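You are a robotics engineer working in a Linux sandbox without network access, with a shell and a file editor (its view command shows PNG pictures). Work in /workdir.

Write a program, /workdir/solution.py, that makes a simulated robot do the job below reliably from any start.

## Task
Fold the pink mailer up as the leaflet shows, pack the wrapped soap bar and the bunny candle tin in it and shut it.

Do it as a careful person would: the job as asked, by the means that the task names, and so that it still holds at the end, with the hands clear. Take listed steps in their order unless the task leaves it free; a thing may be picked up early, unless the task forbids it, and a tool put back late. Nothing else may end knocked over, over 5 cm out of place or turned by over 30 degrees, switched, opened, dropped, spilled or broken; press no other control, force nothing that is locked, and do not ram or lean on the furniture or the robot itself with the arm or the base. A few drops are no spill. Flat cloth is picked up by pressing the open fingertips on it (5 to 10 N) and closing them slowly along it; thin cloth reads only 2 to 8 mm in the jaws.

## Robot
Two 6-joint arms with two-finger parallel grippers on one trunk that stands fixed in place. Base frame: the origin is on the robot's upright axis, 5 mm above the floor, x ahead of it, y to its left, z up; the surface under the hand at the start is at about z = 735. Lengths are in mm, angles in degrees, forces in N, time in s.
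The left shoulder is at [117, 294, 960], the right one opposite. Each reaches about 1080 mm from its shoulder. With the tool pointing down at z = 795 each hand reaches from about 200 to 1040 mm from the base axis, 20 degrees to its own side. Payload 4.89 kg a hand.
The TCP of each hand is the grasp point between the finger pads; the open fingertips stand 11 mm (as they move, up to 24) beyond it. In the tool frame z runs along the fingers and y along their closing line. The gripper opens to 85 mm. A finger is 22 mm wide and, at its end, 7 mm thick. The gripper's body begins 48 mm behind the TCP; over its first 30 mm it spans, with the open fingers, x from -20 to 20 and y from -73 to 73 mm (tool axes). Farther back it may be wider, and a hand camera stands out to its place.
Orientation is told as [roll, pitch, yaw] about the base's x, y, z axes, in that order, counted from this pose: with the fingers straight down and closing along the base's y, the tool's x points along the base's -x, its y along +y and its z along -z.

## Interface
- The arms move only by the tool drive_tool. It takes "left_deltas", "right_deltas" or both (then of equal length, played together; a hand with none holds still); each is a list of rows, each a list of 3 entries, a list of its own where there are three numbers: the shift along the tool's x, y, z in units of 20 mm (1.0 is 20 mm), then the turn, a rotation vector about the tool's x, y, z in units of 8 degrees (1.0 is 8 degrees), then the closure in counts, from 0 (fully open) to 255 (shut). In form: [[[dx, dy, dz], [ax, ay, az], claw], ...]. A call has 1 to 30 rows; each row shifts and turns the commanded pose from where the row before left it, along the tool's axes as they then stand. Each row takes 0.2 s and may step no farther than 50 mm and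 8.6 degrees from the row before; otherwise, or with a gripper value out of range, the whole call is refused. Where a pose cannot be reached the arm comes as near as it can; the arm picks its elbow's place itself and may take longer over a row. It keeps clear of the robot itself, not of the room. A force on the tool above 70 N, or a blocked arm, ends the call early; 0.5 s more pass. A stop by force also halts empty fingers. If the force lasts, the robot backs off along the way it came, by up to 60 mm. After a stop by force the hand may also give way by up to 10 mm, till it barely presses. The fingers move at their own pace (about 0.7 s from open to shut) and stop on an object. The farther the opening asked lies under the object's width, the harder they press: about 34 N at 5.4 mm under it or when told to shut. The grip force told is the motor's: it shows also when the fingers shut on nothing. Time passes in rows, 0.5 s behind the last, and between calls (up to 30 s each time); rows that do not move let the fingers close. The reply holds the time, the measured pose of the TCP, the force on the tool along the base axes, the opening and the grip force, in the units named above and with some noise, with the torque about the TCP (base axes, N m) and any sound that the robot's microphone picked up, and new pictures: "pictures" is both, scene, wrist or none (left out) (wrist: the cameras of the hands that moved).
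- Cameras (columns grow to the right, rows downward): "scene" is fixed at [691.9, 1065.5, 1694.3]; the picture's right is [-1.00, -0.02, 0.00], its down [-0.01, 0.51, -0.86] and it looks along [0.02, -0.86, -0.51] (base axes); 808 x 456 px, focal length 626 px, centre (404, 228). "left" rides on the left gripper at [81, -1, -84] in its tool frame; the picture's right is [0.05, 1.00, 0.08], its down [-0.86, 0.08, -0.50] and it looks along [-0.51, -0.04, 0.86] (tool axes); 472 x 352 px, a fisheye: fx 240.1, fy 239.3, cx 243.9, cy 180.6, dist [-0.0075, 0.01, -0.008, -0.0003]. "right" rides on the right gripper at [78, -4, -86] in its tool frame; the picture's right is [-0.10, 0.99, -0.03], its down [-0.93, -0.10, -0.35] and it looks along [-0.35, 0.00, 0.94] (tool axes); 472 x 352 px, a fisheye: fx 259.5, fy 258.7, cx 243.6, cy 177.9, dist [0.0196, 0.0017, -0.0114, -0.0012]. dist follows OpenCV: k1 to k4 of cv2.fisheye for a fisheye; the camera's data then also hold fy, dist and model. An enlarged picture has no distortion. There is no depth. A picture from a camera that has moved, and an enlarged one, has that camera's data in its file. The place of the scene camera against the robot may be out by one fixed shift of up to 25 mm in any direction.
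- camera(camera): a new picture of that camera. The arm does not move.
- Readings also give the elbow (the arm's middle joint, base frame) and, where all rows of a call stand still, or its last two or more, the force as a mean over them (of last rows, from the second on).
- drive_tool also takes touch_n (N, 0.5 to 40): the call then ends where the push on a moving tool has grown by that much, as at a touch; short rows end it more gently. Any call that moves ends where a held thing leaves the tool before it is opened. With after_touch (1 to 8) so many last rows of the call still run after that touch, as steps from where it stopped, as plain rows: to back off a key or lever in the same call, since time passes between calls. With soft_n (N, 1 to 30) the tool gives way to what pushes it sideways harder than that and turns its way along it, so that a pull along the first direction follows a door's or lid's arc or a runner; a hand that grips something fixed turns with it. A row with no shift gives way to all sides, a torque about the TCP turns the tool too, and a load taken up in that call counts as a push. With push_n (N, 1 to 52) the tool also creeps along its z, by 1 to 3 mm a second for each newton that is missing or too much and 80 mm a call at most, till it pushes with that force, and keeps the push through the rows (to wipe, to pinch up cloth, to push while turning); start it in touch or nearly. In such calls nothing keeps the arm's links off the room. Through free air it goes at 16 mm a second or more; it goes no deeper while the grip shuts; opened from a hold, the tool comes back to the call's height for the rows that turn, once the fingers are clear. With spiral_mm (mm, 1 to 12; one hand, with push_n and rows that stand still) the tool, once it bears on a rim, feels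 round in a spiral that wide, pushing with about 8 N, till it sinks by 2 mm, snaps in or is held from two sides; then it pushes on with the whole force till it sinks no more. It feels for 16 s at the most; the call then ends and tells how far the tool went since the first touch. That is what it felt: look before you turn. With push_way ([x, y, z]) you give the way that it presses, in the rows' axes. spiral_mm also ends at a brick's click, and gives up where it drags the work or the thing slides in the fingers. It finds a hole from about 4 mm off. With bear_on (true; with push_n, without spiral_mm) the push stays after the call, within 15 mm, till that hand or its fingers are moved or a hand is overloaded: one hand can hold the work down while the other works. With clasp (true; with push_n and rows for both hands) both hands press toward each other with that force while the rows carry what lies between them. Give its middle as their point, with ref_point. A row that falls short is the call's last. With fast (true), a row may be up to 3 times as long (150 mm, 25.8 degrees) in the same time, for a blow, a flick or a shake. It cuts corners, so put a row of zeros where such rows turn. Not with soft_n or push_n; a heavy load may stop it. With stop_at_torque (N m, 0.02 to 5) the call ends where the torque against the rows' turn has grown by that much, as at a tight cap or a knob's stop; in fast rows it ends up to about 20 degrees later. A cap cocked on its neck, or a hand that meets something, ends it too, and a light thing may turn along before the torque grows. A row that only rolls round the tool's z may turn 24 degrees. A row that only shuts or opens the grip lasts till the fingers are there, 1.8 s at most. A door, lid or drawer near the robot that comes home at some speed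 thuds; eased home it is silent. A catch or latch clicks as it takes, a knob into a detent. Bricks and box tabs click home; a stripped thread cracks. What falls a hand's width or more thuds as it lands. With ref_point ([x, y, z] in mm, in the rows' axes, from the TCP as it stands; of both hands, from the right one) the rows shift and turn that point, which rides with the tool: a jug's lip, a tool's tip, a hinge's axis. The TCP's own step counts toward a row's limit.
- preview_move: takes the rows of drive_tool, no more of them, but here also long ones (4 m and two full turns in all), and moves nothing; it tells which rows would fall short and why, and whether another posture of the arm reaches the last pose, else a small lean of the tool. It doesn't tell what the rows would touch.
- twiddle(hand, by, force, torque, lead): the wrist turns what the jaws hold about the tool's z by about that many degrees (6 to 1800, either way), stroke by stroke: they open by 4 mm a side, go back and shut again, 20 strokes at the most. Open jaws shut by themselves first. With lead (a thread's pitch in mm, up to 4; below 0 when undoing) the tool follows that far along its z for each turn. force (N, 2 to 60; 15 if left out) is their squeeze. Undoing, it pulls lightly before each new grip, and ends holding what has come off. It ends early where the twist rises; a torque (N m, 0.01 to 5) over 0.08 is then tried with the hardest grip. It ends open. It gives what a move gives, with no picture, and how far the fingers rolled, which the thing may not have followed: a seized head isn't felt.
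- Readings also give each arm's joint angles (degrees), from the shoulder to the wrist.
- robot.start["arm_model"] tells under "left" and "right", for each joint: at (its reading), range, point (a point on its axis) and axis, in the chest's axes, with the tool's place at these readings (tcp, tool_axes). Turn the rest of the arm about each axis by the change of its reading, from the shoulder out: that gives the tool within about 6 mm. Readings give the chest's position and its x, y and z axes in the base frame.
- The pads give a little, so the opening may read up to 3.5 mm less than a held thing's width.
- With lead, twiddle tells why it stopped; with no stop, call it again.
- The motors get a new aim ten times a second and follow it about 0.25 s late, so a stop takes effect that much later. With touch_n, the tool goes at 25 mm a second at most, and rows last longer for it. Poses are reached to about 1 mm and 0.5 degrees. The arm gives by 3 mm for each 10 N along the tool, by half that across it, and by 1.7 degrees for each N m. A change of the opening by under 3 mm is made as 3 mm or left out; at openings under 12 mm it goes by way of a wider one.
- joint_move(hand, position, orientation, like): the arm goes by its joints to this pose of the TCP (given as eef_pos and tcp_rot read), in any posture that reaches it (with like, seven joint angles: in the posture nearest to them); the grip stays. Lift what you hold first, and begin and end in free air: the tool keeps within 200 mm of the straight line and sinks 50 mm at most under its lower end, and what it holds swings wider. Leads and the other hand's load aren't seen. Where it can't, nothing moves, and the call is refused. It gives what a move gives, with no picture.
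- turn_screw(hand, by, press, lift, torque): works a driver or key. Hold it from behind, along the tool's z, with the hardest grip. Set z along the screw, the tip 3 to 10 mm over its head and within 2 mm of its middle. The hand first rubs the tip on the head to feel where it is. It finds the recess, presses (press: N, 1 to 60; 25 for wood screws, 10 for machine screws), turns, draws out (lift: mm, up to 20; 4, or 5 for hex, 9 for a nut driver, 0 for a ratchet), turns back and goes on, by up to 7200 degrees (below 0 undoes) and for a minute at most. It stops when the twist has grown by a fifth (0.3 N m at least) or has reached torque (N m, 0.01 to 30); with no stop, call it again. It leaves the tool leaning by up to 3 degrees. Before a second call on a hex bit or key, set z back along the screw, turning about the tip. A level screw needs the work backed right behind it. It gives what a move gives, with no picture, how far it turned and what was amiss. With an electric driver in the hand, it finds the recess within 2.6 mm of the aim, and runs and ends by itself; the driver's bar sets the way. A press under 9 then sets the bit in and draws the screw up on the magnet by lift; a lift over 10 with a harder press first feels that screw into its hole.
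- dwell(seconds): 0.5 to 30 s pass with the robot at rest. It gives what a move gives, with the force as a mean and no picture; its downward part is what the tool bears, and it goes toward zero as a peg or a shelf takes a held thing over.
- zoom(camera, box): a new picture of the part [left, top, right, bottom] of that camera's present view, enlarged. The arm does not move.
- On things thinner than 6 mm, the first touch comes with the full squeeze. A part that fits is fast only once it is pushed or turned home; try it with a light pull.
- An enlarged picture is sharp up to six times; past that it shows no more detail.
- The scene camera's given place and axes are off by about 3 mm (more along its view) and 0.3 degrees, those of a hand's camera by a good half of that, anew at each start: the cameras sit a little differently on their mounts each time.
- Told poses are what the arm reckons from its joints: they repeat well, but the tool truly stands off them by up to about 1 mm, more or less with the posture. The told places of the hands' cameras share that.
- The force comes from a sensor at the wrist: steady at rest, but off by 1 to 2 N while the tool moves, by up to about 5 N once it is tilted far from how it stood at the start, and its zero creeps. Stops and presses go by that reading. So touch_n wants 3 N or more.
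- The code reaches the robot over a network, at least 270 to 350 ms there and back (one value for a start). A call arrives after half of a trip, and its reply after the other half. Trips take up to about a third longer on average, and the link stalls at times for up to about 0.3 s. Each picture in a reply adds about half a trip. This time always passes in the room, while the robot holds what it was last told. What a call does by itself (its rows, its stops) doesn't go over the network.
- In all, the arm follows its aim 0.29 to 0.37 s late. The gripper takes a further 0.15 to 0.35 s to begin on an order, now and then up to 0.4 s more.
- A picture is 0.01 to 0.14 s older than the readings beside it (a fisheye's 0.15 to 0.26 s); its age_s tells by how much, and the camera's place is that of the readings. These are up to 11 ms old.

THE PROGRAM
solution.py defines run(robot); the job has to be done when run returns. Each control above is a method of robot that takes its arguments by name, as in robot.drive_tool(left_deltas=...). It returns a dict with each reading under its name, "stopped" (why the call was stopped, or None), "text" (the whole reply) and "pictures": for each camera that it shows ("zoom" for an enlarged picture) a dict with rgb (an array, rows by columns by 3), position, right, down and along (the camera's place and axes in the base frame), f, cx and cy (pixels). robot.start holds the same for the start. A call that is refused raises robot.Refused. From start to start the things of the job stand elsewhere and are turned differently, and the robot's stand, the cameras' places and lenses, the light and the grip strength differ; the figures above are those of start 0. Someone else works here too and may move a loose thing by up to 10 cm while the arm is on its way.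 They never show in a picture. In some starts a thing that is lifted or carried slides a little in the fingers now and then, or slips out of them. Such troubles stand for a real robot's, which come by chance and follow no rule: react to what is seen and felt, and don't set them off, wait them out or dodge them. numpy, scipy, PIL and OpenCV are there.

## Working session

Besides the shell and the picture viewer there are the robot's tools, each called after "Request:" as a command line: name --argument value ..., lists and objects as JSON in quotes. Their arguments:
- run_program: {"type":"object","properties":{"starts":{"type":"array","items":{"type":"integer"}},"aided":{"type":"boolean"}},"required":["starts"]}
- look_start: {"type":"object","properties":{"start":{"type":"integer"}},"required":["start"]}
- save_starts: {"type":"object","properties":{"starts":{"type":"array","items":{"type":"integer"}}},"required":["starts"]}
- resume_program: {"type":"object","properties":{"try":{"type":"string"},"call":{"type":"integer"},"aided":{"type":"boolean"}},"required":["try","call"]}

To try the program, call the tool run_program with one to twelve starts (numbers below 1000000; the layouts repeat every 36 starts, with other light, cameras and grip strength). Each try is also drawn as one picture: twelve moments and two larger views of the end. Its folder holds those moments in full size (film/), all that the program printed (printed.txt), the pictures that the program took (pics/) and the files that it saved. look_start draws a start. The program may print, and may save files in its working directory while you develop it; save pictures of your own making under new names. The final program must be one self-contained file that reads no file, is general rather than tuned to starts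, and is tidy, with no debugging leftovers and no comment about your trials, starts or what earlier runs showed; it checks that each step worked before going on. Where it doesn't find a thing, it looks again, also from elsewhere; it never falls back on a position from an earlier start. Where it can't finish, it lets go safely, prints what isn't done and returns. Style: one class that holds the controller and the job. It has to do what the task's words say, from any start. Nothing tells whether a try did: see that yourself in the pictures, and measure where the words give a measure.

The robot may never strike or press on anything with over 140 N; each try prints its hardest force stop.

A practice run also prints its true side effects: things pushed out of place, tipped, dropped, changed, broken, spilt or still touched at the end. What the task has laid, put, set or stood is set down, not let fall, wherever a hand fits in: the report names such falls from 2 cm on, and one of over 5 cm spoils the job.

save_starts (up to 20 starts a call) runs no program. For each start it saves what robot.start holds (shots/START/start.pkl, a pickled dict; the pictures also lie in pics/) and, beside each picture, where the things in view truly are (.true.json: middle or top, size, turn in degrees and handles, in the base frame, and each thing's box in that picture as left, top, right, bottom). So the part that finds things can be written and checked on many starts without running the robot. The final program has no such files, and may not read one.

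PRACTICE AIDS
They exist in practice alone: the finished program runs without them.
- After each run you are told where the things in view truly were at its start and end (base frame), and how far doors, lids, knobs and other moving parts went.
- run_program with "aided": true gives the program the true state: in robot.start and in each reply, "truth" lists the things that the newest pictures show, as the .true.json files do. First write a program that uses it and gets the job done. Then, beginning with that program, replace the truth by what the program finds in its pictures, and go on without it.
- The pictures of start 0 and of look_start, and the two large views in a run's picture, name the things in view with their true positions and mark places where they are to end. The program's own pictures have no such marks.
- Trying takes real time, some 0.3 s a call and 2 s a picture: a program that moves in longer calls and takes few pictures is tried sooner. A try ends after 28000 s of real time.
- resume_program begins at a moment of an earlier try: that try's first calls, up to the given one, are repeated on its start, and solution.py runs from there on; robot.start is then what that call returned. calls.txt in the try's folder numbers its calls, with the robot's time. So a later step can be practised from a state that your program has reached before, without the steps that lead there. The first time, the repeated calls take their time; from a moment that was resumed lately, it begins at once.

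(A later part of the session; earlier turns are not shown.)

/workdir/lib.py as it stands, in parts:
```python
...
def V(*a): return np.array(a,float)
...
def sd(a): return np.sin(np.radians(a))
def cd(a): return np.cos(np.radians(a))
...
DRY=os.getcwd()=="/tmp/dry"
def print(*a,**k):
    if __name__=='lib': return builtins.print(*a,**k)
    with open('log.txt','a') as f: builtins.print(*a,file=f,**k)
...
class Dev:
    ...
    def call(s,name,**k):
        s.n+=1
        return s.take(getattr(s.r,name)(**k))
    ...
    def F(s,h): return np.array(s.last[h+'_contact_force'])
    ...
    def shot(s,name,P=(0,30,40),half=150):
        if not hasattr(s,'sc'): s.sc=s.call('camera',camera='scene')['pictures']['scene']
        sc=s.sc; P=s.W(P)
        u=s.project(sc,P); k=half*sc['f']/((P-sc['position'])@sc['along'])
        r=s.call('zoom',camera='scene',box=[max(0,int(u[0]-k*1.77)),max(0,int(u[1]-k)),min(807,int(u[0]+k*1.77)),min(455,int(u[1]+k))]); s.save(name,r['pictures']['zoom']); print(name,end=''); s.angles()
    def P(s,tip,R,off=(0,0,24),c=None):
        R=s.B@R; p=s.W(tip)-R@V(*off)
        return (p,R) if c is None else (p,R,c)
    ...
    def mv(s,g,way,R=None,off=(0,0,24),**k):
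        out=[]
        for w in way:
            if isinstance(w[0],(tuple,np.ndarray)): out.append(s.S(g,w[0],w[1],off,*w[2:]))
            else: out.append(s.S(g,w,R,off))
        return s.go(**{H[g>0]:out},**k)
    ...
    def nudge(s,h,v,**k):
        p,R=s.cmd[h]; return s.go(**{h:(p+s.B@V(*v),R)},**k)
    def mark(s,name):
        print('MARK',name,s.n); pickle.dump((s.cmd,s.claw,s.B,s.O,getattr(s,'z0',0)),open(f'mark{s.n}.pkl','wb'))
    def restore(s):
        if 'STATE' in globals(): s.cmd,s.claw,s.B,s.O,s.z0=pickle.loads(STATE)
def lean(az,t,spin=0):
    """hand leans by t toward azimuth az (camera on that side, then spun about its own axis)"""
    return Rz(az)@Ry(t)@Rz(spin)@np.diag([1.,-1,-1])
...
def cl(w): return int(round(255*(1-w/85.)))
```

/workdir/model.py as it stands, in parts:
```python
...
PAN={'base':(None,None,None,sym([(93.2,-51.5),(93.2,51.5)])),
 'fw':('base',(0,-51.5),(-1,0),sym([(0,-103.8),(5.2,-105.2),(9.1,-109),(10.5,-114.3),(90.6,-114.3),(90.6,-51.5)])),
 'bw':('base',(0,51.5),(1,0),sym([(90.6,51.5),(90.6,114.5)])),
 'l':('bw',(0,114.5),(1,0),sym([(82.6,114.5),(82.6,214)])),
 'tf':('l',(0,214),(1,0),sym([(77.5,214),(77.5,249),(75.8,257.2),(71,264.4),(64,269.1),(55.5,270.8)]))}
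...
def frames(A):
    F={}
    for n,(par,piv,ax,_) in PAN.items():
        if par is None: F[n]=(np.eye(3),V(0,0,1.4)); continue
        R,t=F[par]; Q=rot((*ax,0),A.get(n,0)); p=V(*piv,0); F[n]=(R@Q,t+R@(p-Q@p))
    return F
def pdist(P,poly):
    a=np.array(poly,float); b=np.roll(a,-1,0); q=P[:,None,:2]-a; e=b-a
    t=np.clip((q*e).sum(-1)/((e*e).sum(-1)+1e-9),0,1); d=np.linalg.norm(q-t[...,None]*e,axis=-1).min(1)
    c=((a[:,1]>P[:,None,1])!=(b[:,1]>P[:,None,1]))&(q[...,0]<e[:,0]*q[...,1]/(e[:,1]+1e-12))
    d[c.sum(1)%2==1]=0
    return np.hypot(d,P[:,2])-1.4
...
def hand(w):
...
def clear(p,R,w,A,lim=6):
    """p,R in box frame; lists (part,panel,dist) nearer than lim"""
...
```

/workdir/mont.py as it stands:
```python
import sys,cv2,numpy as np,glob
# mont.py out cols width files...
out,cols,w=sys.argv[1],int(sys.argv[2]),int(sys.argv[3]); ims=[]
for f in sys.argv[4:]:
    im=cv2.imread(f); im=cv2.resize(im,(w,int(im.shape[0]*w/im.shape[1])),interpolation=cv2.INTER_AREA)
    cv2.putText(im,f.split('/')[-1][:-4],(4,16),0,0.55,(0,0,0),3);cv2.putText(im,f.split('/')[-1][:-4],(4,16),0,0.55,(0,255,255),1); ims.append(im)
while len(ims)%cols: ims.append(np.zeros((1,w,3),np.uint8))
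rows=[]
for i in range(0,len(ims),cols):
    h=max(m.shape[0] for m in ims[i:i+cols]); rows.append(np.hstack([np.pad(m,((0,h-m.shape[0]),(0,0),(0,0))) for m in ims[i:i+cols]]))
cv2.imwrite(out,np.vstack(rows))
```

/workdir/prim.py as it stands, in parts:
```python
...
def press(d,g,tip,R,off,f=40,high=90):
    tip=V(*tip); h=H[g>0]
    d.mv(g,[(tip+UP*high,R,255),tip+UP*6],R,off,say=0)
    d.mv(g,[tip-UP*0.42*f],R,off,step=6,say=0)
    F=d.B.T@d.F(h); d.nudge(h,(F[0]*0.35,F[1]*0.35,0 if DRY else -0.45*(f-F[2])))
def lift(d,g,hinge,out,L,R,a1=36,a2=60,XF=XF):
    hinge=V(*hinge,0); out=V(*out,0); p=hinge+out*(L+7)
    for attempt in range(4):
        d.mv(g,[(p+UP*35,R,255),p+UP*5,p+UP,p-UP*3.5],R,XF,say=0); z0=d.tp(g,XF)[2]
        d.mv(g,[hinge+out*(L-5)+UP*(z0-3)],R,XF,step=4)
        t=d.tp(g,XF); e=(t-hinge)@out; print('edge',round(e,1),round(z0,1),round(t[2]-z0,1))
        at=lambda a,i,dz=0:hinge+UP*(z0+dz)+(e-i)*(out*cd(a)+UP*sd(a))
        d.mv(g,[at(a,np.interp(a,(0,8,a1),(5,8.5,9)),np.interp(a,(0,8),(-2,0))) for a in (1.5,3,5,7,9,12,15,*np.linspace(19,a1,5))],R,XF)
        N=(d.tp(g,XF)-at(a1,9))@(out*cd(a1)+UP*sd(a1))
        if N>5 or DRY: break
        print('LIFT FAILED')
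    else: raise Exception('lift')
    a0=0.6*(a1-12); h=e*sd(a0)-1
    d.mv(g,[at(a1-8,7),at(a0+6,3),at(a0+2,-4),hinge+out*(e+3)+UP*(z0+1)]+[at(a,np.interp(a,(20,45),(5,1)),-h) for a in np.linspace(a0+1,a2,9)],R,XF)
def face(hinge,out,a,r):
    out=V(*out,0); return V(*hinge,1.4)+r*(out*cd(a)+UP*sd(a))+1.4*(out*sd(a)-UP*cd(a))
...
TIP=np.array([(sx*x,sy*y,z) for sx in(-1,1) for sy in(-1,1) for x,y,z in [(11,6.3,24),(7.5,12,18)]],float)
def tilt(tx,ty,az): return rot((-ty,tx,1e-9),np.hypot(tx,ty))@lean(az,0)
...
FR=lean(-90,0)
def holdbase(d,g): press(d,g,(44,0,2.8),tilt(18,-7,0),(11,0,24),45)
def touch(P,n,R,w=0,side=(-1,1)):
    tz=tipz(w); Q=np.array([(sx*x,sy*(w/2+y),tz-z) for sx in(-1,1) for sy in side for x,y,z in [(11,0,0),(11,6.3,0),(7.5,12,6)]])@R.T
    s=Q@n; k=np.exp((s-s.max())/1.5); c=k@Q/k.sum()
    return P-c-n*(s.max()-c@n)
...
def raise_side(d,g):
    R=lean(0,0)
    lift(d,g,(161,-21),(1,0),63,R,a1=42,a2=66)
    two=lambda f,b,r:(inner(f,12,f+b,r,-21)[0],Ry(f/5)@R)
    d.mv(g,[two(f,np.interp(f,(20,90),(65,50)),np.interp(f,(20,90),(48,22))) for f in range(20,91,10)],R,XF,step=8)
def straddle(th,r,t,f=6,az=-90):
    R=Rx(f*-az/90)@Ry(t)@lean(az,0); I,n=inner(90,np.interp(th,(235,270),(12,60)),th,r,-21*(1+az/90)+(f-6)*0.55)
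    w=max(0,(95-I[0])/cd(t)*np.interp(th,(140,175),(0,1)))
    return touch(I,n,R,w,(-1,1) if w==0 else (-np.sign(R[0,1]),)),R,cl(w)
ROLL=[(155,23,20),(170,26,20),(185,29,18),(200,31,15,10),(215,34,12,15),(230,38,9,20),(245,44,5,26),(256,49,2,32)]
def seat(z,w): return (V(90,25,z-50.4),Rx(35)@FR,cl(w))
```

Request:
resume_program --try "024_start4" --call 79 --aided true

```text
start 4: the program ran to its end; ended at 258 s after 24 calls; force stops 0; side effects: gift mailer is still touched; gift mailer right inner is still touched; gift mailer front is still touched; picture: runs/026_start4/film.png
truly, at the start (base frame, mm): pink mailer middle [591.0, 77.0, 732.0], turned -81.0 degrees; wrapped soap bar middle [876.0, -35.0, 742.0], turned -132.0 degrees; pink mailer inside top [595.0, 78.0, 734.0], turned -81.0 degrees; bunny candle tin middle [723.0, 304.0, 740.0], turned 104.0 degrees; pink mailer left inner wall middle [560.0, 268.0, 732.0], turned to -0.0 degrees (shut 90.0, open 0.0); pink mailer left wall top middle [565.0, 235.0, 732.0], turned to -0.0 degrees (shut 90.0, open 0.0); pink mailer left outer wall middle [571.0, 200.0, 732.0], turned to -0.0 degrees (shut 90.0, open 0.0); pink mailer right inner wall middle [622.0, -114.0, 732.0], turned to -0.0 degrees (shut 90.0, open 0.0); pink mailer right wall top middle [616.0, -81.0, 732.0], turned to -0.0 degrees (shut 90.0, open 0.0); pink mailer right front ear middle [528.0, -47.0, 732.0], turned to -0.0 degrees (shut 90.0, open 0.0); pink mailer left back ear middle [653.0, 201.0, 732.0], turned to 0.0 degrees (shut 90.0, open 0.0); pink mailer right outer wall middle [611.0, -46.0, 732.0], turned to -0.0 degrees (shut 90.0, open 0.0); pink mailer left front ear middle [492.0,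 175.0, 732.0], turned to -0.0 degrees (shut 90.0, open 0.0); pink mailer left lid wing middle [736.0, 207.0, 732.0], turned to 0.0 degrees (shut 90.0, open 0.0); striped carousel roof middle [556.0, 483.0, 753.0], turned -97.0 degrees; pink mailer right back ear middle [689.0, -21.0, 732.0], turned to 0.0 degrees (shut 90.0, open 0.0)
truly, at the end (base frame, mm): pink mailer middle [561.0, 69.0, 732.0], turned -86.0 degrees; wrapped soap bar middle [876.0, -35.0, 742.0], turned -132.0 degrees; pink mailer inside top [565.0, 69.0, 734.0], turned -86.0 degrees; bunny candle tin middle [723.0, 304.0, 740.0], turned 104.0 degrees; pink mailer right inner wall middle [567.0, -28.0, 799.0], turned to 74.0 degrees (shut 90.0, open 0.0); pink mailer right lid wing middle [633.0, -31.0, 844.0], turned to 0.1 degrees (shut 90.0, open 0.0); pink mailer left front ear middle [519.0, 156.0, 766.0], turned to 89.9 degrees (shut 90.0, open 0.0); pink mailer right wall top middle [569.0, -58.0, 789.0], turned to 35.7 degrees (shut 90.0, open 0.0); pink mailer left back ear middle [588.0, 162.0, 765.0], turned to 86.5 degrees (shut 90.0, open 0.0); pink mailer front wall middle [503.0, 65.0, 763.0], turned to 78.5 degrees (shut 90.0, open 0.0); pink mailer right back ear middle [600.0, -19.0, 765.0], turned to 87.8 degrees (shut 90.0, open 0.0); pink mailer back wall middle [617.0, 73.0, 764.0], turned to 81.2 degrees (shut 90.0, open 0.0); pink mailer right outer wall middle [568.0, -41.0, 759.0], turned to 56.9 degrees (shut 90.0, open 0.0); pink mailer right front ear middle [531.0, -24.0, 766.0], turned to 87.6 degrees (shut 90.0, open 0.0); pink mailer left outer wall middle [552.0, 194.0, 732.0], turned to 0.0 degrees (shut 90.0, open 0.0); pink mailer lid middle [626.0, 74.0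, 844.0], turned to 3.7 degrees (shut 90.0, open 0.0)
truly, parts that move: pink mailer left inner wall turns from 90 (shut) to 0 (open) degrees: -0 at the start, -0 to -0 on the way, -0 at the end; pink mailer left wall top turns from 90 (shut) to 0 (open) degrees: -0 at the start, -0 to 0.9 on the way, 0.9 at the end; pink mailer left outer wall turns from 90 (shut) to 0 (open) degrees: -0 at the start, -0 to -0 on the way, 0 at the end; pink mailer right inner wall turns from 90 (shut) to 0 (open) degrees: -0 at the start, -0 to 125.3 on the way, 74 at the end; pink mailer right wall top turns from 90 (shut) to 0 (open) degrees: -0 at the start, -0.6 to 63.4 on the way, 35.7 at the end; pink mailer right front ear turns from 90 (shut) to 0 (open) degrees: -0 at the start, -0 to 90 on the way, 87.6 at the end; pink mailer left back ear turns from 90 (shut) to 0 (open) degrees: 0 at the start, 0 to 86.5 on the way, 86.5 at the end; pink mailer right outer wall turns from 90 (shut) to 0 (open) degrees: -0 at the start, -0 to 90.4 on the way, 56.9 at the end
```

```bash
cd /workdir && ./L | sed 's/ l[bf]e=[0-9.]*//g'; python3 mont.py v/a.png 2 600 last/down.png last/rel.png
```

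```text
#1 t208 l err [ 0.5 -0.7  0.4] F [ 0.   0.2 -0.3] op 0.0   bw=81.1 fw=82.8 l=3.7 rbe=87.8 rfe=87.6 tf=35.2 @[0. 0. 1.] y-86 t0
#4 t215 l err [ 0.9  2.9 19.6] F [-2.  -1.2 45.3] op 0.0   bw=81.1 fw=78.7 l=3.7 rbe=87.8 rfe=87.6 @[0. 0. 1.] y-86 t0
#6 t218 r err [4.6 1.2 3.4] F [19.5 -3.1  8.7] op 0.0   bw=81.1 fw=78.5 l=3.7 rfe=87.6 @[0. 0. 1.] y-86 t0
edge 63.0 -0.6 0.2
#7 t222 r err [4.2 1.7 6.8] F [18.3 -3.4 15.3] op 0.0   bw=81.1 fw=78.5 l=3.7 rfe=87.6 riw=45.6 @[0. 0. 1.] y-86 t0
#8 t225 r err [-1.3  0.6  1. ] F [ 2.8 -0.1  0.7] op 0.0   bw=81.1 fw=78.4 l=3.7 rbe=87.8 rfe=87.6 riw=49.7 row=6.3 rwt=12.9 @[0. 0. 1.] y-86 t0
#9 t230 r err [-1.4  0.3  1.5] F [ 3.  -0.6  2.3] op 0.0   bw=81.1 fw=78.4 l=3.7 rbe=87.8 rfe=87.6 riw=66.9 row=73.6 rwt=12.8 @[0. 0. 1.] y-86 t0
#10 t234 r err [-1.2  0.2  1.5] F [ 2.4 -1.5  1. ] op 0.0   bw=81.1 fw=78.4 l=3.7 rbe=87.8 rfe=87.6 riw=61.4 row=79.5 rwt=8.9 @[0. 0. 1.] y-86 t0
MARK up 10
#11 t240 r err [-1.   0.4  3.9] F [3.4 0.7 3.9] op 20.3   bw=81.1 fw=78.5 l=3.7 rbe=90.1 rfe=89.9 riw=125.3 row=90.4 rwt=37.7 @[0. 0. 1.] y-86 t0
MARK rolled 11
#12 t242 r err [-2.4  0.1  2.1] F [-1.5  0.2 -1.1] op 13.6   bw=81.2 fw=78.6 l=3.7 rbe=89.9 rfe=89.9 riw=121.5 row=90.4 rwt=52.3 @[0. 0. 1.] y-86 t0
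#13 t243 r err [-0.8  0.7  2.8] F [2.5 0.5 1.2] op 10.4   bw=81.2 fw=78.6 l=3.7 rbe=90.0 rfe=90.0 riw=120.6 row=90.4 rwt=57.6 @[0.1 1.  1. ] y-86 t0
#14 t245 r err [-0.6  1.3  3.6] F [4.  1.2 2.4] op 9.9   bw=81.2 fw=78.7 l=3.7 rbe=89.9 rfe=90.0 riw=119.9 row=90.4 rwt=58.9 @[0.1 1.  1. ] y-86 t0
#15 t246 r err [-0.5  1.3  4.9] F [3.8 0.2 6.4] op 9.9   bw=81.2 fw=78.8 l=3.7 rbe=89.9 rfe=90.0 riw=119.9 row=90.4 rwt=58.8 @[0.1 1.  1. ] y-86 t0
#16 t248 r err [-0.4  1.2  8.5] F [ 5.5 -1.3 14.4] op 9.9   bw=81.2 fw=78.9 l=3.7 rbe=89.9 rfe=90.0 riw=119.7 row=90.4 rwt=59.1 @[0.1 1.  1. ] y-86 t0
#17 t249 r err [-0.5  1.3 12.1] F [ 6.2 -1.1 21.7] op 9.9   bw=81.2 fw=79.0 l=3.7 rbe=90.0 rfe=90.0 riw=119.1 row=90.4 rwt=59.8 @[0.1 1.  1. ] y-86 t0
#18 t251 r err [-0.5  1.2 15.5] F [ 7.1 -2.3 30.3] op 9.6   bw=81.2 fw=79.2 l=3.7 rbe=89.8 rfe=89.9 riw=117.5 row=90.3 rwt=61.6 @[0.1 1.  1. ] y-86 t0
#19 t252 r err [-0.6  1.1 19.2] F [ 7.8 -2.1 37.4] op 9.6   bw=81.2 fw=79.4 l=3.7 rbe=89.7 rfe=89.9 riw=116.1 row=90.2 rwt=63.0 @[0.1 1.  1. ] y-86 t0
down   bw=81.2 fw=79.5 l=3.7 rbe=89.7 rfe=89.9 riw=115.7 row=90.2 rwt=63.4 @[0.1 1.  1. ] y-86 t0
#22 t255 r err [-2.1  0.7  1.5] F [-0.1  1.5 -2.6] op 19.7   bw=81.2 fw=79.4 l=3.7 rbe=89.5 rfe=89.5 riw=115.7 row=90.0 rwt=56.5 @[0.1 1.  1. ] y-86 t0
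#23 t257 r err [-1.4  0.3  1.9] F [ 0.8  1.2 -3.2] op 19.7   bw=81.2 fw=78.5 l=3.7 rbe=87.8 rfe=87.6 riw=74.0 row=56.9 rwt=35.7 @[0.1 1.  1. ] y-86 t0
rel   bw=81.2 fw=78.5 l=3.7 rbe=87.8 rfe=87.6 riw=74.0 row=56.9 rwt=35.7 @[0.1 1.  1. ] y-86 t0
MARK side1 24
```

View /workdir/v/a.png

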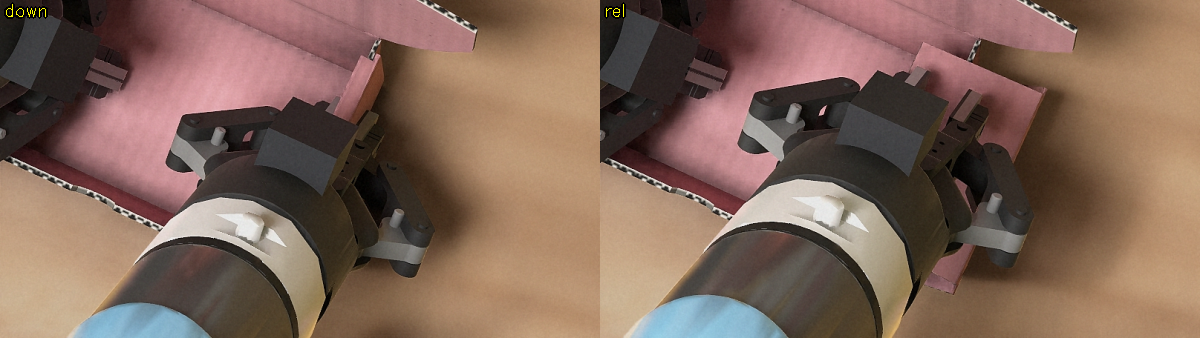

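```bash
cd /workdir && cat > e13.py <<'E'
def run(robot):
    d=Dev(robot); d.restore(); g=1
    R=tilt(25,-5,-90)
    def fw(a,r=52): return touch(face((70,-51.5),(0,-1),a,r),V(0,sd(a),cd(a)),R)
    d.mv(g,[fw(60)+V(80,0,60),fw(60)],R,Z)
    for a,t in ((88,0),(93,0),(100,0),(100,10)):
        d.mv(g,[fw(a)],R,Z,step=4)
        if t: d.call('dwell',seconds=t)
        d.mv(g,[fw(70)],R,Z,step=4)
    d.mv(g,[fw(70)+V(90,0,30)],R,Z)
    R=tilt(45,20,30)
    def bw(a,r=45): return touch(face((76,51.5),(0,1),a,r),V(0,-sd(a),cd(a)),R)
    d.mv(g,[bw(60)+V(100,0,30),bw(60)],R,Z)
    for a,t in ((100,0),):
        d.mv(g,[bw(a)],R,Z,step=4)
        d.mv(g,[bw(65)],R,Z,step=4)
    d.mv(g,[bw(60)+V(100,0,30),((235,-21,110),lean(0,0))],R,Z)
    raise_side(d,g)
    d.nudge('left',(0,0,6)); R=tilt(14,-5,-60); d.mv(-1,[(32,-8,10),(32,-8,-15)],R,(11,0,24),step=5)
    d.mv(g,[straddle(140,21,19,6,az) for az in (-15,-30,-45,-60,-75,-90)],off=Z); d.mark('up')
    d.mv(g,[straddle(*k) for k in ROLL],off=Z,step=4,still=1)
    d.mark('rolled')
    d.mv(g,[seat(73,14)],step=3,still=2)
    for z in (66,60,54,48):
        r=d.mv(g,[seat(z,14)],step=2)
    d.mv(g,[seat(48,9)],step=3,still=3)
    d.mv(g,[seat(43,9)],step=3,still=3)
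    d.shot('down',(80,0,50),80)
    d.mv(g,[seat(66,9),seat(66,20)],still=3)
    d.mv(g,[seat(130,20)],still=3)
    d.shot('rel',(80,0,50),80); d.mark('side1')
E
./mk e13.py runs/024_start4/mark35.pkl
```

```text
WARN 11 right 38 [   1.   45.   84.  101.   48. -134.]
WARN 14 right 38 [   1.   45.   84.  101.   48. -134.]
dry ok 89.89999999999999
```

Request:
resume_program --try "024_start4" --call 79 --aided true

```text
start 4: the program crashed; ended at 283 s after 27 calls; force stops 0; side effects: gift mailer is still touched; gift mailer right inner is still touched; picture: runs/027_start4/film.png
truly, at the start (base frame, mm): pink mailer middle [591.0, 77.0, 732.0], turned -81.0 degrees; wrapped soap bar middle [876.0, -35.0, 742.0], turned -132.0 degrees; pink mailer inside top [595.0, 78.0, 734.0], turned -81.0 degrees; bunny candle tin middle [723.0, 304.0, 740.0], turned 104.0 degrees; pink mailer left inner wall middle [560.0, 268.0, 732.0], turned to -0.0 degrees (shut 90.0, open 0.0); pink mailer left wall top middle [565.0, 235.0, 732.0], turned to -0.0 degrees (shut 90.0, open 0.0); pink mailer left outer wall middle [571.0, 200.0, 732.0], turned to -0.0 degrees (shut 90.0, open 0.0); pink mailer right inner wall middle [622.0, -114.0, 732.0], turned to -0.0 degrees (shut 90.0, open 0.0); pink mailer right wall top middle [616.0, -81.0, 732.0], turned to -0.0 degrees (shut 90.0, open 0.0); pink mailer right front ear middle [528.0, -47.0, 732.0], turned to -0.0 degrees (shut 90.0, open 0.0); pink mailer left back ear middle [653.0, 201.0, 732.0], turned to 0.0 degrees (shut 90.0, open 0.0); pink mailer right outer wall middle [611.0, -46.0, 732.0], turned to -0.0 degrees (shut 90.0, open 0.0); pink mailer left front ear middle [492.0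, 175.0, 732.0], turned to -0.0 degrees (shut 90.0, open 0.0); pink mailer left lid wing middle [736.0, 207.0, 732.0], turned to 0.0 degrees (shut 90.0, open 0.0); striped carousel roof middle [556.0, 483.0, 753.0], turned -97.0 degrees; pink mailer right back ear middle [689.0, -21.0, 732.0], turned to 0.0 degrees (shut 90.0, open 0.0)
truly, at the end (base frame, mm): pink mailer middle [560.0, 69.0, 732.0], turned -87.0 degrees; wrapped soap bar middle [876.0, -35.0, 742.0], turned -132.0 degrees; pink mailer inside top [564.0, 69.0, 734.0], turned -87.0 degrees; bunny candle tin middle [723.0, 304.0, 740.0], turned 104.0 degrees; pink mailer right inner wall middle [571.0, -110.0, 772.0], turned to 34.9 degrees (shut 90.0, open 0.0); pink mailer front wall middle [508.0, 66.0, 764.0], turned to 89.5 degrees (shut 90.0, open 0.0); pink mailer back wall middle [620.0, 72.0, 763.0], turned to 74.5 degrees (shut 90.0, open 0.0); pink mailer right wall top middle [569.0, -89.0, 746.0], turned to 9.6 degrees (shut 90.0, open 0.0); pink mailer left front ear middle [526.0, 157.0, 763.0], turned to 89.9 degrees (shut 90.0, open 0.0); pink mailer left back ear middle [592.0, 162.0, 767.0], turned to 86.5 degrees (shut 90.0, open 0.0); pink mailer right outer wall middle [567.0, -55.0, 738.0], turned to 11.1 degrees (shut 90.0, open 0.0); pink mailer left outer wall middle [553.0, 194.0, 732.0], turned to 0.0 degrees (shut 90.0, open 0.0); pink mailer lid middle [638.0, 73.0, 842.0], turned to 4.3 degrees (shut 90.0, open 0.0); pink mailer right front ear middle [536.0, -23.0, 763.0], turned to 87.6 degrees (shut 90.0, open 0.0); pink mailer right back ear middle [603.0, -20.0, 767.0], turned to 87.8 degrees (shut 90.0, open 0.0); pink mailer left wall top middle [551.0, 229.0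, 732.0], turned to 0.8 degrees (shut 90.0, open 0.0)
truly, parts that move: pink mailer left inner wall turns from 90 (shut) to 0 (open) degrees: -0 at the start, -0 to -0 on the way, -0 at the end; pink mailer left wall top turns from 90 (shut) to 0 (open) degrees: -0 at the start, -0 to 0.9 on the way, 0.8 at the end; pink mailer left outer wall turns from 90 (shut) to 0 (open) degrees: -0 at the start, -0 to -0 on the way, 0 at the end; pink mailer right inner wall turns from 90 (shut) to 0 (open) degrees: -0 at the start, -0 to 41.3 on the way, 34.9 at the end; pink mailer right wall top turns from 90 (shut) to 0 (open) degrees: -0 at the start, -0.6 to 12.5 on the way, 9.6 at the end; pink mailer right front ear turns from 90 (shut) to 0 (open) degrees: -0 at the start, -0 to 87.6 on the way, 87.6 at the end; pink mailer left back ear turns from 90 (shut) to 0 (open) degrees: 0 at the start, 0 to 86.5 on the way, 86.5 at the end; pink mailer right outer wall turns from 90 (shut) to 0 (open) degrees: -0 at the start, -0 to 11.2 on the way, 11.1 at the end
Traceback (most recent call last):
  File "solution.py", line 242, in run
    raise_side(d,g)
    ~~~~~~~~~~^^^^^
  File "solution.py", line 216, in raise_side
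    lift(d,g,(161,-21),(1,0),63,R,a1=42,a2=66)
    ~~~~^^^^^^^^^^^^^^^^^^^^^^^^^^^^^^^^^^^^^^
  File "solution.py", line 177, in lift
    else: raise Exception('lift')
          ^^^^^^^^^^^^^^^^^^^^^^^
Exception: lift
```

```bash
cd /workdir && ./L | sed 's/ l[bf]e=[0-9.]*//g'; python3 mont.py v/a.png 2 600 last/down.png last/rel.png
```

```text
#1 t210 r err [-1.1  0.1  0.3] F [ 2.5 -1.2  0.1] op 0.0   bw=81.1 fw=82.8 l=3.7 rbe=87.8 rfe=87.6 @[0. 0. 1.] y-86 t0
#2 t212 r err [-1.  -0.1 -0.2] F [ 2.6 -2.  -0.4] op 0.0   bw=81.1 fw=88.1 l=3.7 rbe=87.8 rfe=87.6 @[0. 0. 1.] y-86 t0
#3 t214 r err [-1.6  0.3  0.9] F [ 2.  -0.7  0.5] op 0.0   bw=81.1 fw=88.2 l=3.7 rbe=87.8 rfe=87.6 @[0. 0. 1.] y-86 t0
#4 t216 r err [-1.9 -0.3  0.1] F [ 2.9 -1.8  0.1] op 0.0   bw=81.1 fw=92.4 l=3.7 rbe=87.8 rfe=87.6 @[0. 0. 1.] y-86 t0
#5 t218 r err [-2.   0.3  0.6] F [ 2.3 -0.8  0.6] op 0.0   bw=81.1 fw=89.5 l=3.7 rbe=87.8 rfe=87.6 @[0. 0. 1.] y-86 t0
#6 t221 r err [-0.6 -5.5 -0.9] F [  6.1 -16.6   0.9] op 0.0   bw=81.1 fw=92.7 l=3.7 rbe=87.8 rfe=87.6 @[0. 0. 1.] y-86 t0
#7 t223 r err [-1.2  0.4  0.9] F [ 2.5 -0.5  0.5] op 0.0   bw=81.1 fw=89.5 l=3.7 rbe=87.8 rfe=87.6 @[0. 0. 1.] y-86 t0
#8 t226 r err [-0.5 -5.4 -1.2] F [  7.9 -16.5   0.8] op 0.0   bw=81.1 fw=92.7 l=3.7 rbe=87.8 rfe=87.6 @[0.1 1.  1. ] y-86 t0
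#10 t239 r err [-1.9  0.2  0.9] F [ 2.1 -0.9  0.6] op 0.0   bw=81.1 fw=89.5 l=3.7 rbe=87.8 rfe=87.6 @[0.1 1.  1. ] y-86 t0
#11 t241 r err [-1.3  0.1  0.4] F [ 2.1 -1.6  0.2] op 0.0   bw=81.1 fw=89.5 l=3.7 rbe=87.8 rfe=87.6 @[0.1 1.  1. ] y-86 t0
WARN 11 right 38 [   1.   45.   84.  101.   48. -134.]
#12 t246 r err [-1.2  0.7  1.6] F [ 2.9 -1.3  1.8] op 0.0   bw=81.1 fw=89.5 l=3.7 rbe=87.8 rfe=87.6 @[0.1 1.  1. ] y-86 t0
#13 t249 r err [ 0.5  3.4 -1.4] F [ 6.1  7.9 -8.1] op 0.0   bw=92.7 fw=89.5 rbe=87.8 rfe=87.6 rlw=-5.1 @[0. 0. 1.] y-87 t0
#14 t252 r err [-1.1  1.   1.3] F [ 2.4 -2.   2. ] op 0.0   bw=74.5 fw=89.5 l=4.3 rbe=87.8 rfe=87.6 @[0. 0. 1.] y-87 t0
WARN 14 right 38 [   1.   45.   84.  101.   48. -134.]
#15 t255 r err [-1.7  1.2  0.8] F [0.7 0.1 0.5] op 0.0   bw=74.5 fw=89.5 l=4.3 rbe=87.8 rfe=87.6 @[0. 0. 1.] y-87 t0
#17 t259 r err [4.6 1.5 3.2] F [19.3 -3.1  9.1] op 0.0   bw=74.5 fw=89.5 l=4.3 rbe=87.8 rfe=87.6 @[0. 0. 1.] y-87 t0
edge 62.9 -0.7 0.0
#18 t262 r err [-1.8  0.9  0.4] F [ 3.  -0.9  1.4] op 0.0   bw=74.5 fw=89.5 l=4.3 rbe=87.8 rfe=87.6 riw=41.3 rwt=12.5 @[0. 0. 1.] y-87 t0
LIFT FAILED
#20 t266 r err [2.1 1.7 2.8] F [11.5 -0.7  7.7] op 0.0   bw=74.5 fw=89.5 l=4.3 rbe=87.8 rfe=87.6 riw=17.6 @[0. 0. 1.] y-87 t0
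edge 60.2 -0.2 -0.2
#21 t269 r err [-1.6  0.8  1.2] F [ 1.4 -0.3 -0.3] op 0.0   bw=74.5 fw=89.5 l=4.3 rbe=87.8 rfe=87.6 riw=34.3 row=11.0 rwt=9.5 @[0. 0. 1.] y-87 t0
LIFT FAILED
#23 t273 r err [1.6 1.6 2.8] F [12.1 -0.5  6.9] op 0.0   bw=74.5 fw=89.5 l=4.3 rbe=87.8 rfe=87.6 riw=17.6 @[0. 0. 1.] y-87 t0
edge 59.7 -0.4 -0.2
#24 t276 r err [-1.6  0.7  0.5] F [ 2.2  0.2 -0.3] op 0.0   bw=74.5 fw=89.5 l=4.3 rbe=87.8 rfe=87.6 riw=34.5 row=11.1 rwt=9.7 @[0. 0. 1.] y-87 t0
LIFT FAILED
#26 t280 r err [1.8 1.5 3. ] F [12.6 -2.   7.4] op 0.0   bw=74.5 fw=89.5 l=4.3 rbe=87.8 rfe=87.6 riw=17.7 @[0. 0. 1.] y-87 t0
edge 59.9 -0.5 -0.0
#27 t283 r err [-2.   0.8  0.6] F [ 2.1 -0.9  0.4] op 0.0   bw=74.5 fw=89.5 l=4.3 rbe=87.8 rfe=87.6 riw=34.8 row=11.2 rwt=9.6 @[0. 0. 1.] y-87 t0
LIFT FAILED
    ~~~~^^^^^^^^^^^^^^^^^^^^^^^^^^^^^^^^^^^^^^
  File "solution.py", line 177, in lift
    else: raise Exception('lift')
          ^^^^^^^^^^^^^^^^^^^^^^^
Exception: lift
[ WARN:0@0.013] global loadsave.cpp:275 findDecoder imread_('last/down.png'): can't open/read file: check file path/integrity
Traceback (most recent call last):
  File "/workdir/mont.py", line 5, in <module>
    im=cv2.imread(f); im=cv2.resize(im,(w,int(im.shape[0]*w/im.shape[1])),interpolation=cv2.INTER_AREA)
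                                              ^^^^^^^^
AttributeError: 'NoneType' object has no attribute 'shape'
```

```bash
cd /workdir
python3 - <<'E'
s=open('prim.py').read()
s=s.replace("if N>5 or DRY: break","break")
s=s.replace("def holdbase(d,g): press(d,g,(44,0,2.8),tilt(18,-7,0),(11,0,24),45)",'''HB=tilt(4,-16,-45)
def holdbase(d,g): press(d,g,(42,12,2.8-((TIP-V(0,0,24))@HB.T)[:,2].min()),HB,(0,0,24),45)
def upright(d,g):
    R=tilt(20,-5,-90)
    fw=lambda a:touch(face((70,-51.5),(0,-1),a,52),V(0,sd(a),cd(a)),R)
    d.mv(g,[fw(60)+V(80,0,60),fw(60)],R,Z); d.mv(g,[fw(95),fw(70)],R,Z,step=6)
    Q=tilt(20,0,-90); bw=lambda a:touch(face((60,51.5),(0,1),a,148),V(0,-1,0),Q)
    d.mv(g,[(fw(70)+V(90,0,30),R),(V(190,-20,200),Q),(bw(70)+V(110,0,30),Q),(bw(70),Q)],R,Z)
    d.mv(g,[bw(98),bw(75)],Q,Z,step=10)
    d.mv(g,[bw(70)+V(120,0,20),((235,-21,140),lean(0,0))],Q,Z)''')
s=s.replace("ROLL=[(155,23,20),(170,26,20),(185,29,18),(200,31,15,10),(215,34,12,15),(230,38,9,20),(245,44,5,26),(256,49,2,32)]","ROLL=[(155,23,20,8),(170,26,20,10),(185,29,18,13),(200,31,15,16),(215,34,12,20),(230,38,9,24),(245,44,5,28),(256,49,2,32)]")
open('prim.py','w').write(s)
s=open('e13.py').read()
s='''def run(robot):
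    d=Dev(robot); d.restore(); g=1
    d.nudge('left',(0,0,30)); d.mv(-1,[(42,12,30)],HB); holdbase(d,-1); upright(d,g); raise_side(d,g)
'''+s[s.index("    d.mv(g,[straddle(140"):]
open('e13.py','w').write(s)
E
cat > t1.py <<'E'
from model import *
exec(open('prim.py').read())
for k in ROLL:
    p,R,c=straddle(*k); w=85*(1-c/255); wt=np.interp(k[0],(235,270),(12,60))
    A=dict(fw=90,bw=90,l=4.6,tf=36,rfe=90,rbe=90,row=90,rwt=wt,riw=k[0]-90-wt)
    print(k,p,round(w),clear(p,R,w,A,12))
A.update(rwt=90,riw=90)
R=HB; print(clear(V(42,12,6)-R@V(0,0,24),R,0,A,12))
E
python3 t1.py | sed '$!s/[a-z]*\/r\(ow\|iw\|wt\|be\|fe\):[-0-9.]* *//g'; ./mk e13.py runs/024_start4/mark35.pkl
```

```text
(155, 23, 20, 8) [ 88.7   6.3 103.3] 11 link/tf:5.9 body/tf:5.3
(170, 26, 20, 10) [88.9  8.4 96.2] 26 link/tf:10.3 body/tf:9.0
(185, 29, 18, 13) [87.  10.1 88.9] 34 body/tf:11.6
(200, 31, 15, 16) [84.9 10.7 82.3] 34 body/tf:10.1 box/tf:8.3
(215, 34, 12, 20) [84.  11.1 74.8] 33 box/tf:2.9
(230, 38, 9, 24) [84.3 11.  66.6] 29 box/tf:4.2
(245, 44, 5, 28) [84.6 10.2 56.2] 25 
(256, 49, 2, 32) [85.7  8.6 47. ] 20 
pad/base:-0.3 fol/table:8.2 fol/base:5.4 fol/rwt:10.0 fol/riw:8.4 link/fw:0.3 link/l:8.5 link/rbe:12.0 link/row:8.8 link/rwt:3.0 link/riw:3.0 link/rlw:8.4 body/tf:8.8 box/l:11.9
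dry ok 77.4
```

Request:
resume_program --try "024_start4" --call 79 --aided true

```text
start 4: the program ran to its end; ended at 288 s after 34 calls; force stops 0; side effects: gift mailer front is still touched; picture: runs/028_start4/film.png
truly, at the start (base frame, mm): pink mailer middle [591.0, 77.0, 732.0], turned -81.0 degrees; wrapped soap bar middle [876.0, -35.0, 742.0], turned -132.0 degrees; pink mailer inside top [595.0, 78.0, 734.0], turned -81.0 degrees; bunny candle tin middle [723.0, 304.0, 740.0], turned 104.0 degrees; pink mailer left inner wall middle [560.0, 268.0, 732.0], turned to -0.0 degrees (shut 90.0, open 0.0); pink mailer left wall top middle [565.0, 235.0, 732.0], turned to -0.0 degrees (shut 90.0, open 0.0); pink mailer left outer wall middle [571.0, 200.0, 732.0], turned to -0.0 degrees (shut 90.0, open 0.0); pink mailer right inner wall middle [622.0, -114.0, 732.0], turned to -0.0 degrees (shut 90.0, open 0.0); pink mailer right wall top middle [616.0, -81.0, 732.0], turned to -0.0 degrees (shut 90.0, open 0.0); pink mailer right front ear middle [528.0, -47.0, 732.0], turned to -0.0 degrees (shut 90.0, open 0.0); pink mailer left back ear middle [653.0, 201.0, 732.0], turned to 0.0 degrees (shut 90.0, open 0.0); pink mailer right outer wall middle [611.0, -46.0, 732.0], turned to -0.0 degrees (shut 90.0, open 0.0); pink mailer left front ear middle [492.0, 175.0, 732.0], turned to -0.0 degrees (shut 90.0, open 0.0); pink mailer left lid wing middle [736.0, 207.0, 732.0], turned to 0.0 degrees (shut 90.0, open 0.0); striped carousel roof middle [556.0, 483.0, 753.0], turned -97.0 degrees; pink mailer right back ear middle [689.0, -21.0, 732.0], turned to 0.0 degrees (shut 90.0, open 0.0)
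truly, at the end (base frame, mm): pink mailer middle [561.0, 67.0, 732.0], turned -84.0 degrees; wrapped soap bar middle [876.0, -35.0, 742.0], turned -132.0 degrees; pink mailer inside top [565.0, 67.0, 734.0], turned -84.0 degrees; bunny candle tin middle [723.0, 304.0, 740.0], turned 104.0 degrees; pink mailer right wall top middle [570.0, -23.0, 795.0], turned to 92.9 degrees (shut 90.0, open 0.0); pink mailer right lid wing middle [620.0, -33.0, 845.0], turned to 0.1 degrees (shut 90.0, open 0.0); pink mailer left back ear middle [580.0, 160.0, 763.0], turned to 86.4 degrees (shut 90.0, open 0.0); pink mailer left front ear middle [522.0, 153.0, 763.0], turned to 89.8 degrees (shut 90.0, open 0.0); pink mailer back wall middle [612.0, 72.0, 764.0], turned to 89.6 degrees (shut 90.0, open 0.0); pink mailer right inner wall middle [570.0, -19.0, 764.0], turned to 86.5 degrees (shut 90.0, open 0.0); pink mailer right outer wall middle [570.0, -26.0, 764.0], turned to 89.6 degrees (shut 90.0, open 0.0); pink mailer right back ear middle [599.0, -20.0, 763.0], turned to 89.4 degrees (shut 90.0, open 0.0); pink mailer front wall middle [508.0, 61.0, 763.0], turned to 87.9 degrees (shut 90.0, open 0.0); pink mailer right front ear middle [540.0, -26.0, 763.0], turned to 89.4 degrees (shut 90.0, open 0.0); pink mailer left outer wall middle [548.0, 191.0, 732.0], turned to 0.0 degrees (shut 90.0, open 0.0); pink mailer lid middle [609.0, 72.0, 845.0], turned to 4.0 degrees (shut 90.0, open 0.0)
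truly, parts that move: pink mailer left inner wall turns from 90 (shut) to 0 (open) degrees: -0 at the start, -0 to -0 on the way, -0 at the end; pink mailer left wall top turns from 90 (shut) to 0 (open) degrees: -0 at the start, -0 to 0.9 on the way, 0.8 at the end; pink mailer left outer wall turns from 90 (shut) to 0 (open) degrees: -0 at the start, -0 to -0 on the way, 0 at the end; pink mailer right inner wall turns from 90 (shut) to 0 (open) degrees: -0 at the start, -0 to 140.6 on the way, 86.5 at the end; pink mailer right wall top turns from 90 (shut) to 0 (open) degrees: -0 at the start, -0.6 to 94.1 on the way, 92.9 at the end; pink mailer right front ear turns from 90 (shut) to 0 (open) degrees: -0 at the start, -0 to 90 on the way, 89.4 at the end; pink mailer left back ear turns from 90 (shut) to 0 (open) degrees: 0 at the start, 0 to 86.5 on the way, 86.4 at the end; pink mailer right outer wall turns from 90 (shut) to 0 (open) degrees: -0 at the start, -0 to 90.5 on the way, 89.6 at the end
```

```bash
cd /workdir && ./L | sed 's/ [lr][bf]e=[0-9.]*//g'; python3 mont.py v/a.png 2 600 last/down.png last/rel.png
```

```text
#1 t207 l err [ 0.8 -0.1  0.5] F [-0.3 -0.5 -0.4] op 0.0   bw=81.1 fw=82.8 l=3.7 @[0. 0. 1.] y-86 t0
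#2 t209 l err [ 1.4 -0.1  1. ] F [-0.6 -0.2 -0.1] op 0.0   bw=81.1 fw=82.8 l=3.7 @[0. 0. 1.] y-86 t0
#5 t214 l err [ 2.8  2.4 19.1] F [-0.4  0.5 44.1] op 0.0   bw=81.1 fw=82.8 l=3.7 @[0. 0. 1.] y-86 t0
#6 t218 r err [-1.8  0.1  0.3] F [ 2.  -1.2  0.5] op 0.0   bw=81.1 fw=82.8 l=3.7 @[0. 0. 1.] y-86 t0
#7 t222 r err [-0.8  0.4  0.2] F [ 2.  -0.4  0.5] op 0.0   bw=81.1 fw=86.1 l=3.7 @[0. 0. 1.] y-86 t0
#8 t225 r err [-1.   0.4  0.9] F [ 2.4 -1.4  0.6] op 0.0   bw=81.1 fw=86.0 l=3.7 tf=35.2 @[0. 0. 1.] y-86 t0
#9 t229 r err [-1.1  0.1  0.9] F [ 1.9 -1.2  0.5] op 0.0   bw=89.7 fw=86.0 l=4.6 tf=35.2 @[0. 0. 1.] y-86 t0
#10 t233 r err [-0.8  0.3  0.9] F [ 0.8 -0.3 -0.6] op 0.0   bw=89.7 fw=86.0 l=4.6 @[0. 0. 1.] y-86 t0
#12 t237 r err [4.3 1.4 3.1] F [15.4 -1.   8.4] op 0.0   bw=89.7 fw=86.0 l=4.6 @[0. 0. 1.] y-86 t0
edge 62.7 -0.4 -0.0
#13 t241 r err [4.7 1.3 6.2] F [19.  -5.1 15.9] op 0.0   bw=89.7 fw=85.9 l=4.6 riw=45.3 @[0. 0. 1.] y-86 t0
#14 t244 r err [-0.6  1.   1. ] F [ 2.5 -0.6  0.9] op 0.0   bw=89.7 fw=85.9 l=4.6 riw=49.9 row=5.6 rwt=13.1 @[0. 0. 1.] y-86 t0
#15 t249 r err [-1.  -0.   1.4] F [ 2.9 -1.4  2.7] op 0.0   bw=89.7 fw=85.9 l=4.6 riw=67.6 row=73.3 rwt=12.7 @[0. 0. 1.] y-86 t0
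#16 t253 r err [-0.8  0.1  1.1] F [ 2.5 -2.3  1.6] op 0.0   bw=89.7 fw=85.9 l=4.6 riw=64.1 row=78.0 rwt=9.3 @[0. 0. 1.] y-86 t0
MARK up 16
#17 t257 r err [-1.6  3.1 12.9] F [ 1.4  0.4 -0.8] op 24.4 stopped in row 16 (right hand): the held thing left the tool; the commanded pose is now the measured one  bw=89.6 fw=85.9 l=4.6 riw=140.6 row=90.4 rwt=9.5 @[0. 0. 1.] y-86 t0
#18 t260 r err [-0.8 -0.3  0.9] F [ 2.1  0.9 -0.8] op 22.0 stopped in row 6 (right hand): the held thing left the tool; the commanded pose is now the measured one  bw=89.6 fw=86.1 l=4.5 riw=133.8 row=90.4 rwt=27.1 @[1.1 0.9 1. ] y-86 t0
#19 t262 r err [-1.  -0.1  0.4] F [-1.   0.7 -1.3] op 20.3 stopped in row 2 (right hand): the held thing left the tool; the commanded pose is now the measured one  bw=89.6 fw=86.2 l=4.4 riw=130.4 row=90.4 rwt=33.6 @[-0.1 -1.   1. ] y-85 t0
#20 t264 r err [ 0.2 -0.7  0.6] F [ 0.5  1.5 -2.1] op 20.3   bw=89.6 fw=86.2 l=4.3 riw=130.2 row=90.4 rwt=33.7 @[ 0.9 -1.1  1. ] y-85 t0
MARK rolled 20
#21 t267 r err [ 0.2 -0.4  0.7] F [ 1.6  0.3 -1. ] op 19.1 stopped in row 5 (right hand): the held thing left the tool; the commanded pose is now the measured one  bw=89.6 fw=86.2 l=4.0 riw=130.6 row=90.5 rwt=36.5 @[6.1 1.6 1. ] y-85 t0
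#22 t268 r err [ 0.5 -0.4  0.5] F [ 2.2 -0.9  0.7] op 15.1   bw=89.6 fw=86.3 l=4.0 riw=125.5 row=90.4 rwt=46.2 @[4.1 1.7 1. ] y-85 t0
#23 t270 r err [ 0.6 -0.2  2.7] F [3.8 1.7 2.9] op 14.5   bw=89.6 fw=86.3 l=4.0 riw=124.1 row=90.4 rwt=49.1 @[4.1 1.7 1. ] y-85 t0
#24 t272 r err [ 1.  -0.3  6.9] F [ 4.9  0.6 12.5] op 14.5   bw=89.6 fw=86.3 l=4.0 riw=123.0 row=90.4 rwt=50.5 @[4.1 1.7 1. ] y-85 t0
#25 t273 r err [ 0.4 -0.1 12.3] F [ 5.2 -4.1 24.5] op 14.5   bw=89.6 fw=86.3 l=4.0 riw=119.2 row=90.3 rwt=54.6 @[4.1 1.7 1. ] y-85 t0
#26 t275 r err [ 0.4 -0.7 17.3] F [ 5.4 -4.  35.8] op 14.8   bw=89.6 fw=86.3 l=4.0 riw=115.7 row=90.4 rwt=58.0 @[4.1 1.7 1. ] y-85 t0
#27 t277 r err [ 2.5 -0.5 15. ] F [ 1.9 -0.1 -0.1] op 10.4 stopped in row 4 (right hand): the held thing left the tool; the commanded pose is now the measured one heard: click bw=89.6 fw=87.3 l=4.0 riw=93.1 row=90.0 rwt=87.3 @[3.1 1.8 1. ] y-85 t0
#28 t280 r err [ 2.  -0.  14.6] F [ 8.7 -4.3 32.7] op 9.9   bw=89.6 fw=87.4 l=4.0 riw=90.9 row=90.2 rwt=89.5 @[3.1 0.8 1. ] y-85 t0
#29 t282 r err [ 1.8  0.2 19.3] F [10.1 -5.3 43.5] op 9.9   bw=89.6 fw=87.4 l=4.0 riw=86.3 row=90.3 rwt=94.1 @[3.1 0.8 1. ] y-84 t0
down   bw=89.6 fw=87.4 l=4.0 riw=86.3 row=90.3 rwt=94.1 @[3.1 0.8 1. ] y-84 t0
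#32 t286 r err [ 0.7  0.5 -0.5] F [ 0.6  1.2 -3.2] op 20.3   bw=89.6 fw=87.8 l=4.0 riw=86.4 row=89.6 rwt=92.9 @[2.1 0.9 1. ] y-84 t0
#33 t288 r err [ 0.7  0.3 -0.7] F [ 0.5  1.2 -3.4] op 20.3   bw=89.6 fw=87.9 l=4.0 riw=86.5 row=89.6 rwt=92.9 @[2.1 0.9 1. ] y-84 t0
rel   bw=89.6 fw=87.9 l=4.0 riw=86.5 row=89.6 rwt=92.9 @[2.1 0.9 1. ] y-84 t0
MARK side1 34
```

View /workdir/v/a.png

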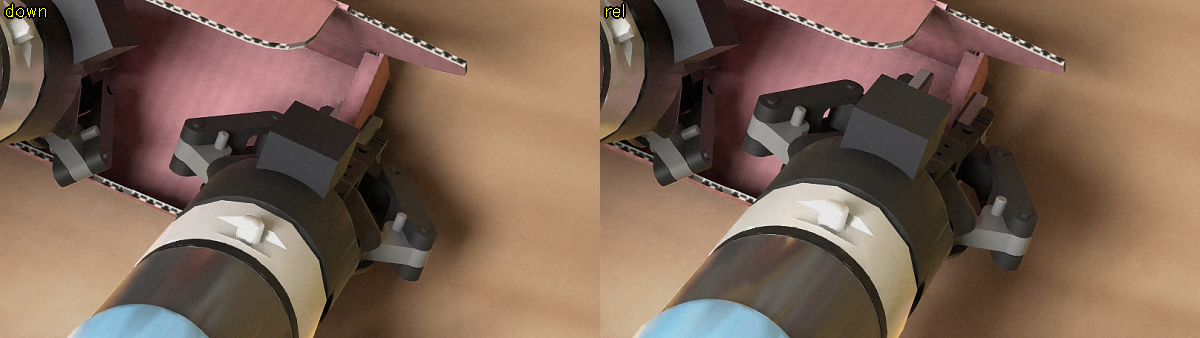

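```bash
cd /workdir
cat > t1.py <<'E'
from model import *
exec(open('prim.py').read())
from scipy.optimize import minimize
from scipy.spatial import cKDTree
A=dict(fw=90,bw=90,l=4.6,tf=36,rfe=90,rbe=90,row=90,rwt=90,riw=90); F=frames(A)
G=hand(0); P0=np.vstack([G['fol'][::2],G['link'],G['body'][::2],G['box'],G['cam'][::3]])-V(0,0,24)
O=[]
for p,R,c in [straddle(*k) for k in ROLL[2:]]+[(seat(66,9)[0]-seat(66,9)[1]@V(0,0,24),seat(66,9)[1],cl(20))]:
    O.append((np.vstack(list(hand(int(85*(1-c/255))).values()))[::3]@R.T+p)*V(-1,1,1))
T=cKDTree(np.vstack(O))
def sc(x,v=0):
    R=tilt(*x[2:]); P=P0@R.T+V(x[0],x[1],6); o={}
    for n in ('fw','bw','l','tf','riw','rwt','rlw'):
        Q,t=F[n]; L=(P-t)@Q; L=L[abs(L[:,2])<20]
        o[n]=pdist(L,PAN[n][3]).min() if len(L) else 20
    o['hand']=T.query(P)[0].min()-10; o['sweep']=np.hypot(P[:,0]+91.8,P[:,2]-71).min()-64-10
    if v: print({k:round(float(a),1) for k,a in o.items()})
    return -min(o.values())
for x0 in ([42,12,4,-16,-45],[38,12,0,-16,-90],[38,12,0,-16,-70]):
    r=minimize(sc,x0,method='Nelder-Mead',options=dict(maxfev=250,initial_simplex=np.vstack([x0,x0+np.diag([4,5,4,4,10])]))); print(r.x,r.fun); sc(r.x,1)
E
python3 t1.py
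```

```text
[ 36.6  18.9   4.6 -17.1 -48.4] -5.4766749920023425
{'fw': 5.5, 'bw': 16.3, 'l': 5.5, 'tf': 6.4, 'riw': 5.5, 'rwt': 5.5, 'rlw': 5.5, 'hand': 5.5, 'sweep': 7.7}
[ 42.   13.4   0.7 -13.6 -97.3] -0.42968610248686967
{'fw': 41.1, 'bw': 57.5, 'l': 1.7, 'tf': 0.4, 'riw': 0.5, 'rwt': 0.5, 'rlw': 12.9, 'hand': 0.7, 'sweep': 0.4}
[ 40.6   2.3   1.5 -11.4 -53.8] -3.2191538354804607
{'fw': 3.2, 'bw': 58.6, 'l': 9.2, 'tf': 3.2, 'riw': 4.1, 'rwt': 4.1, 'rlw': 16.7, 'hand': 3.2, 'sweep': 5.2}
```

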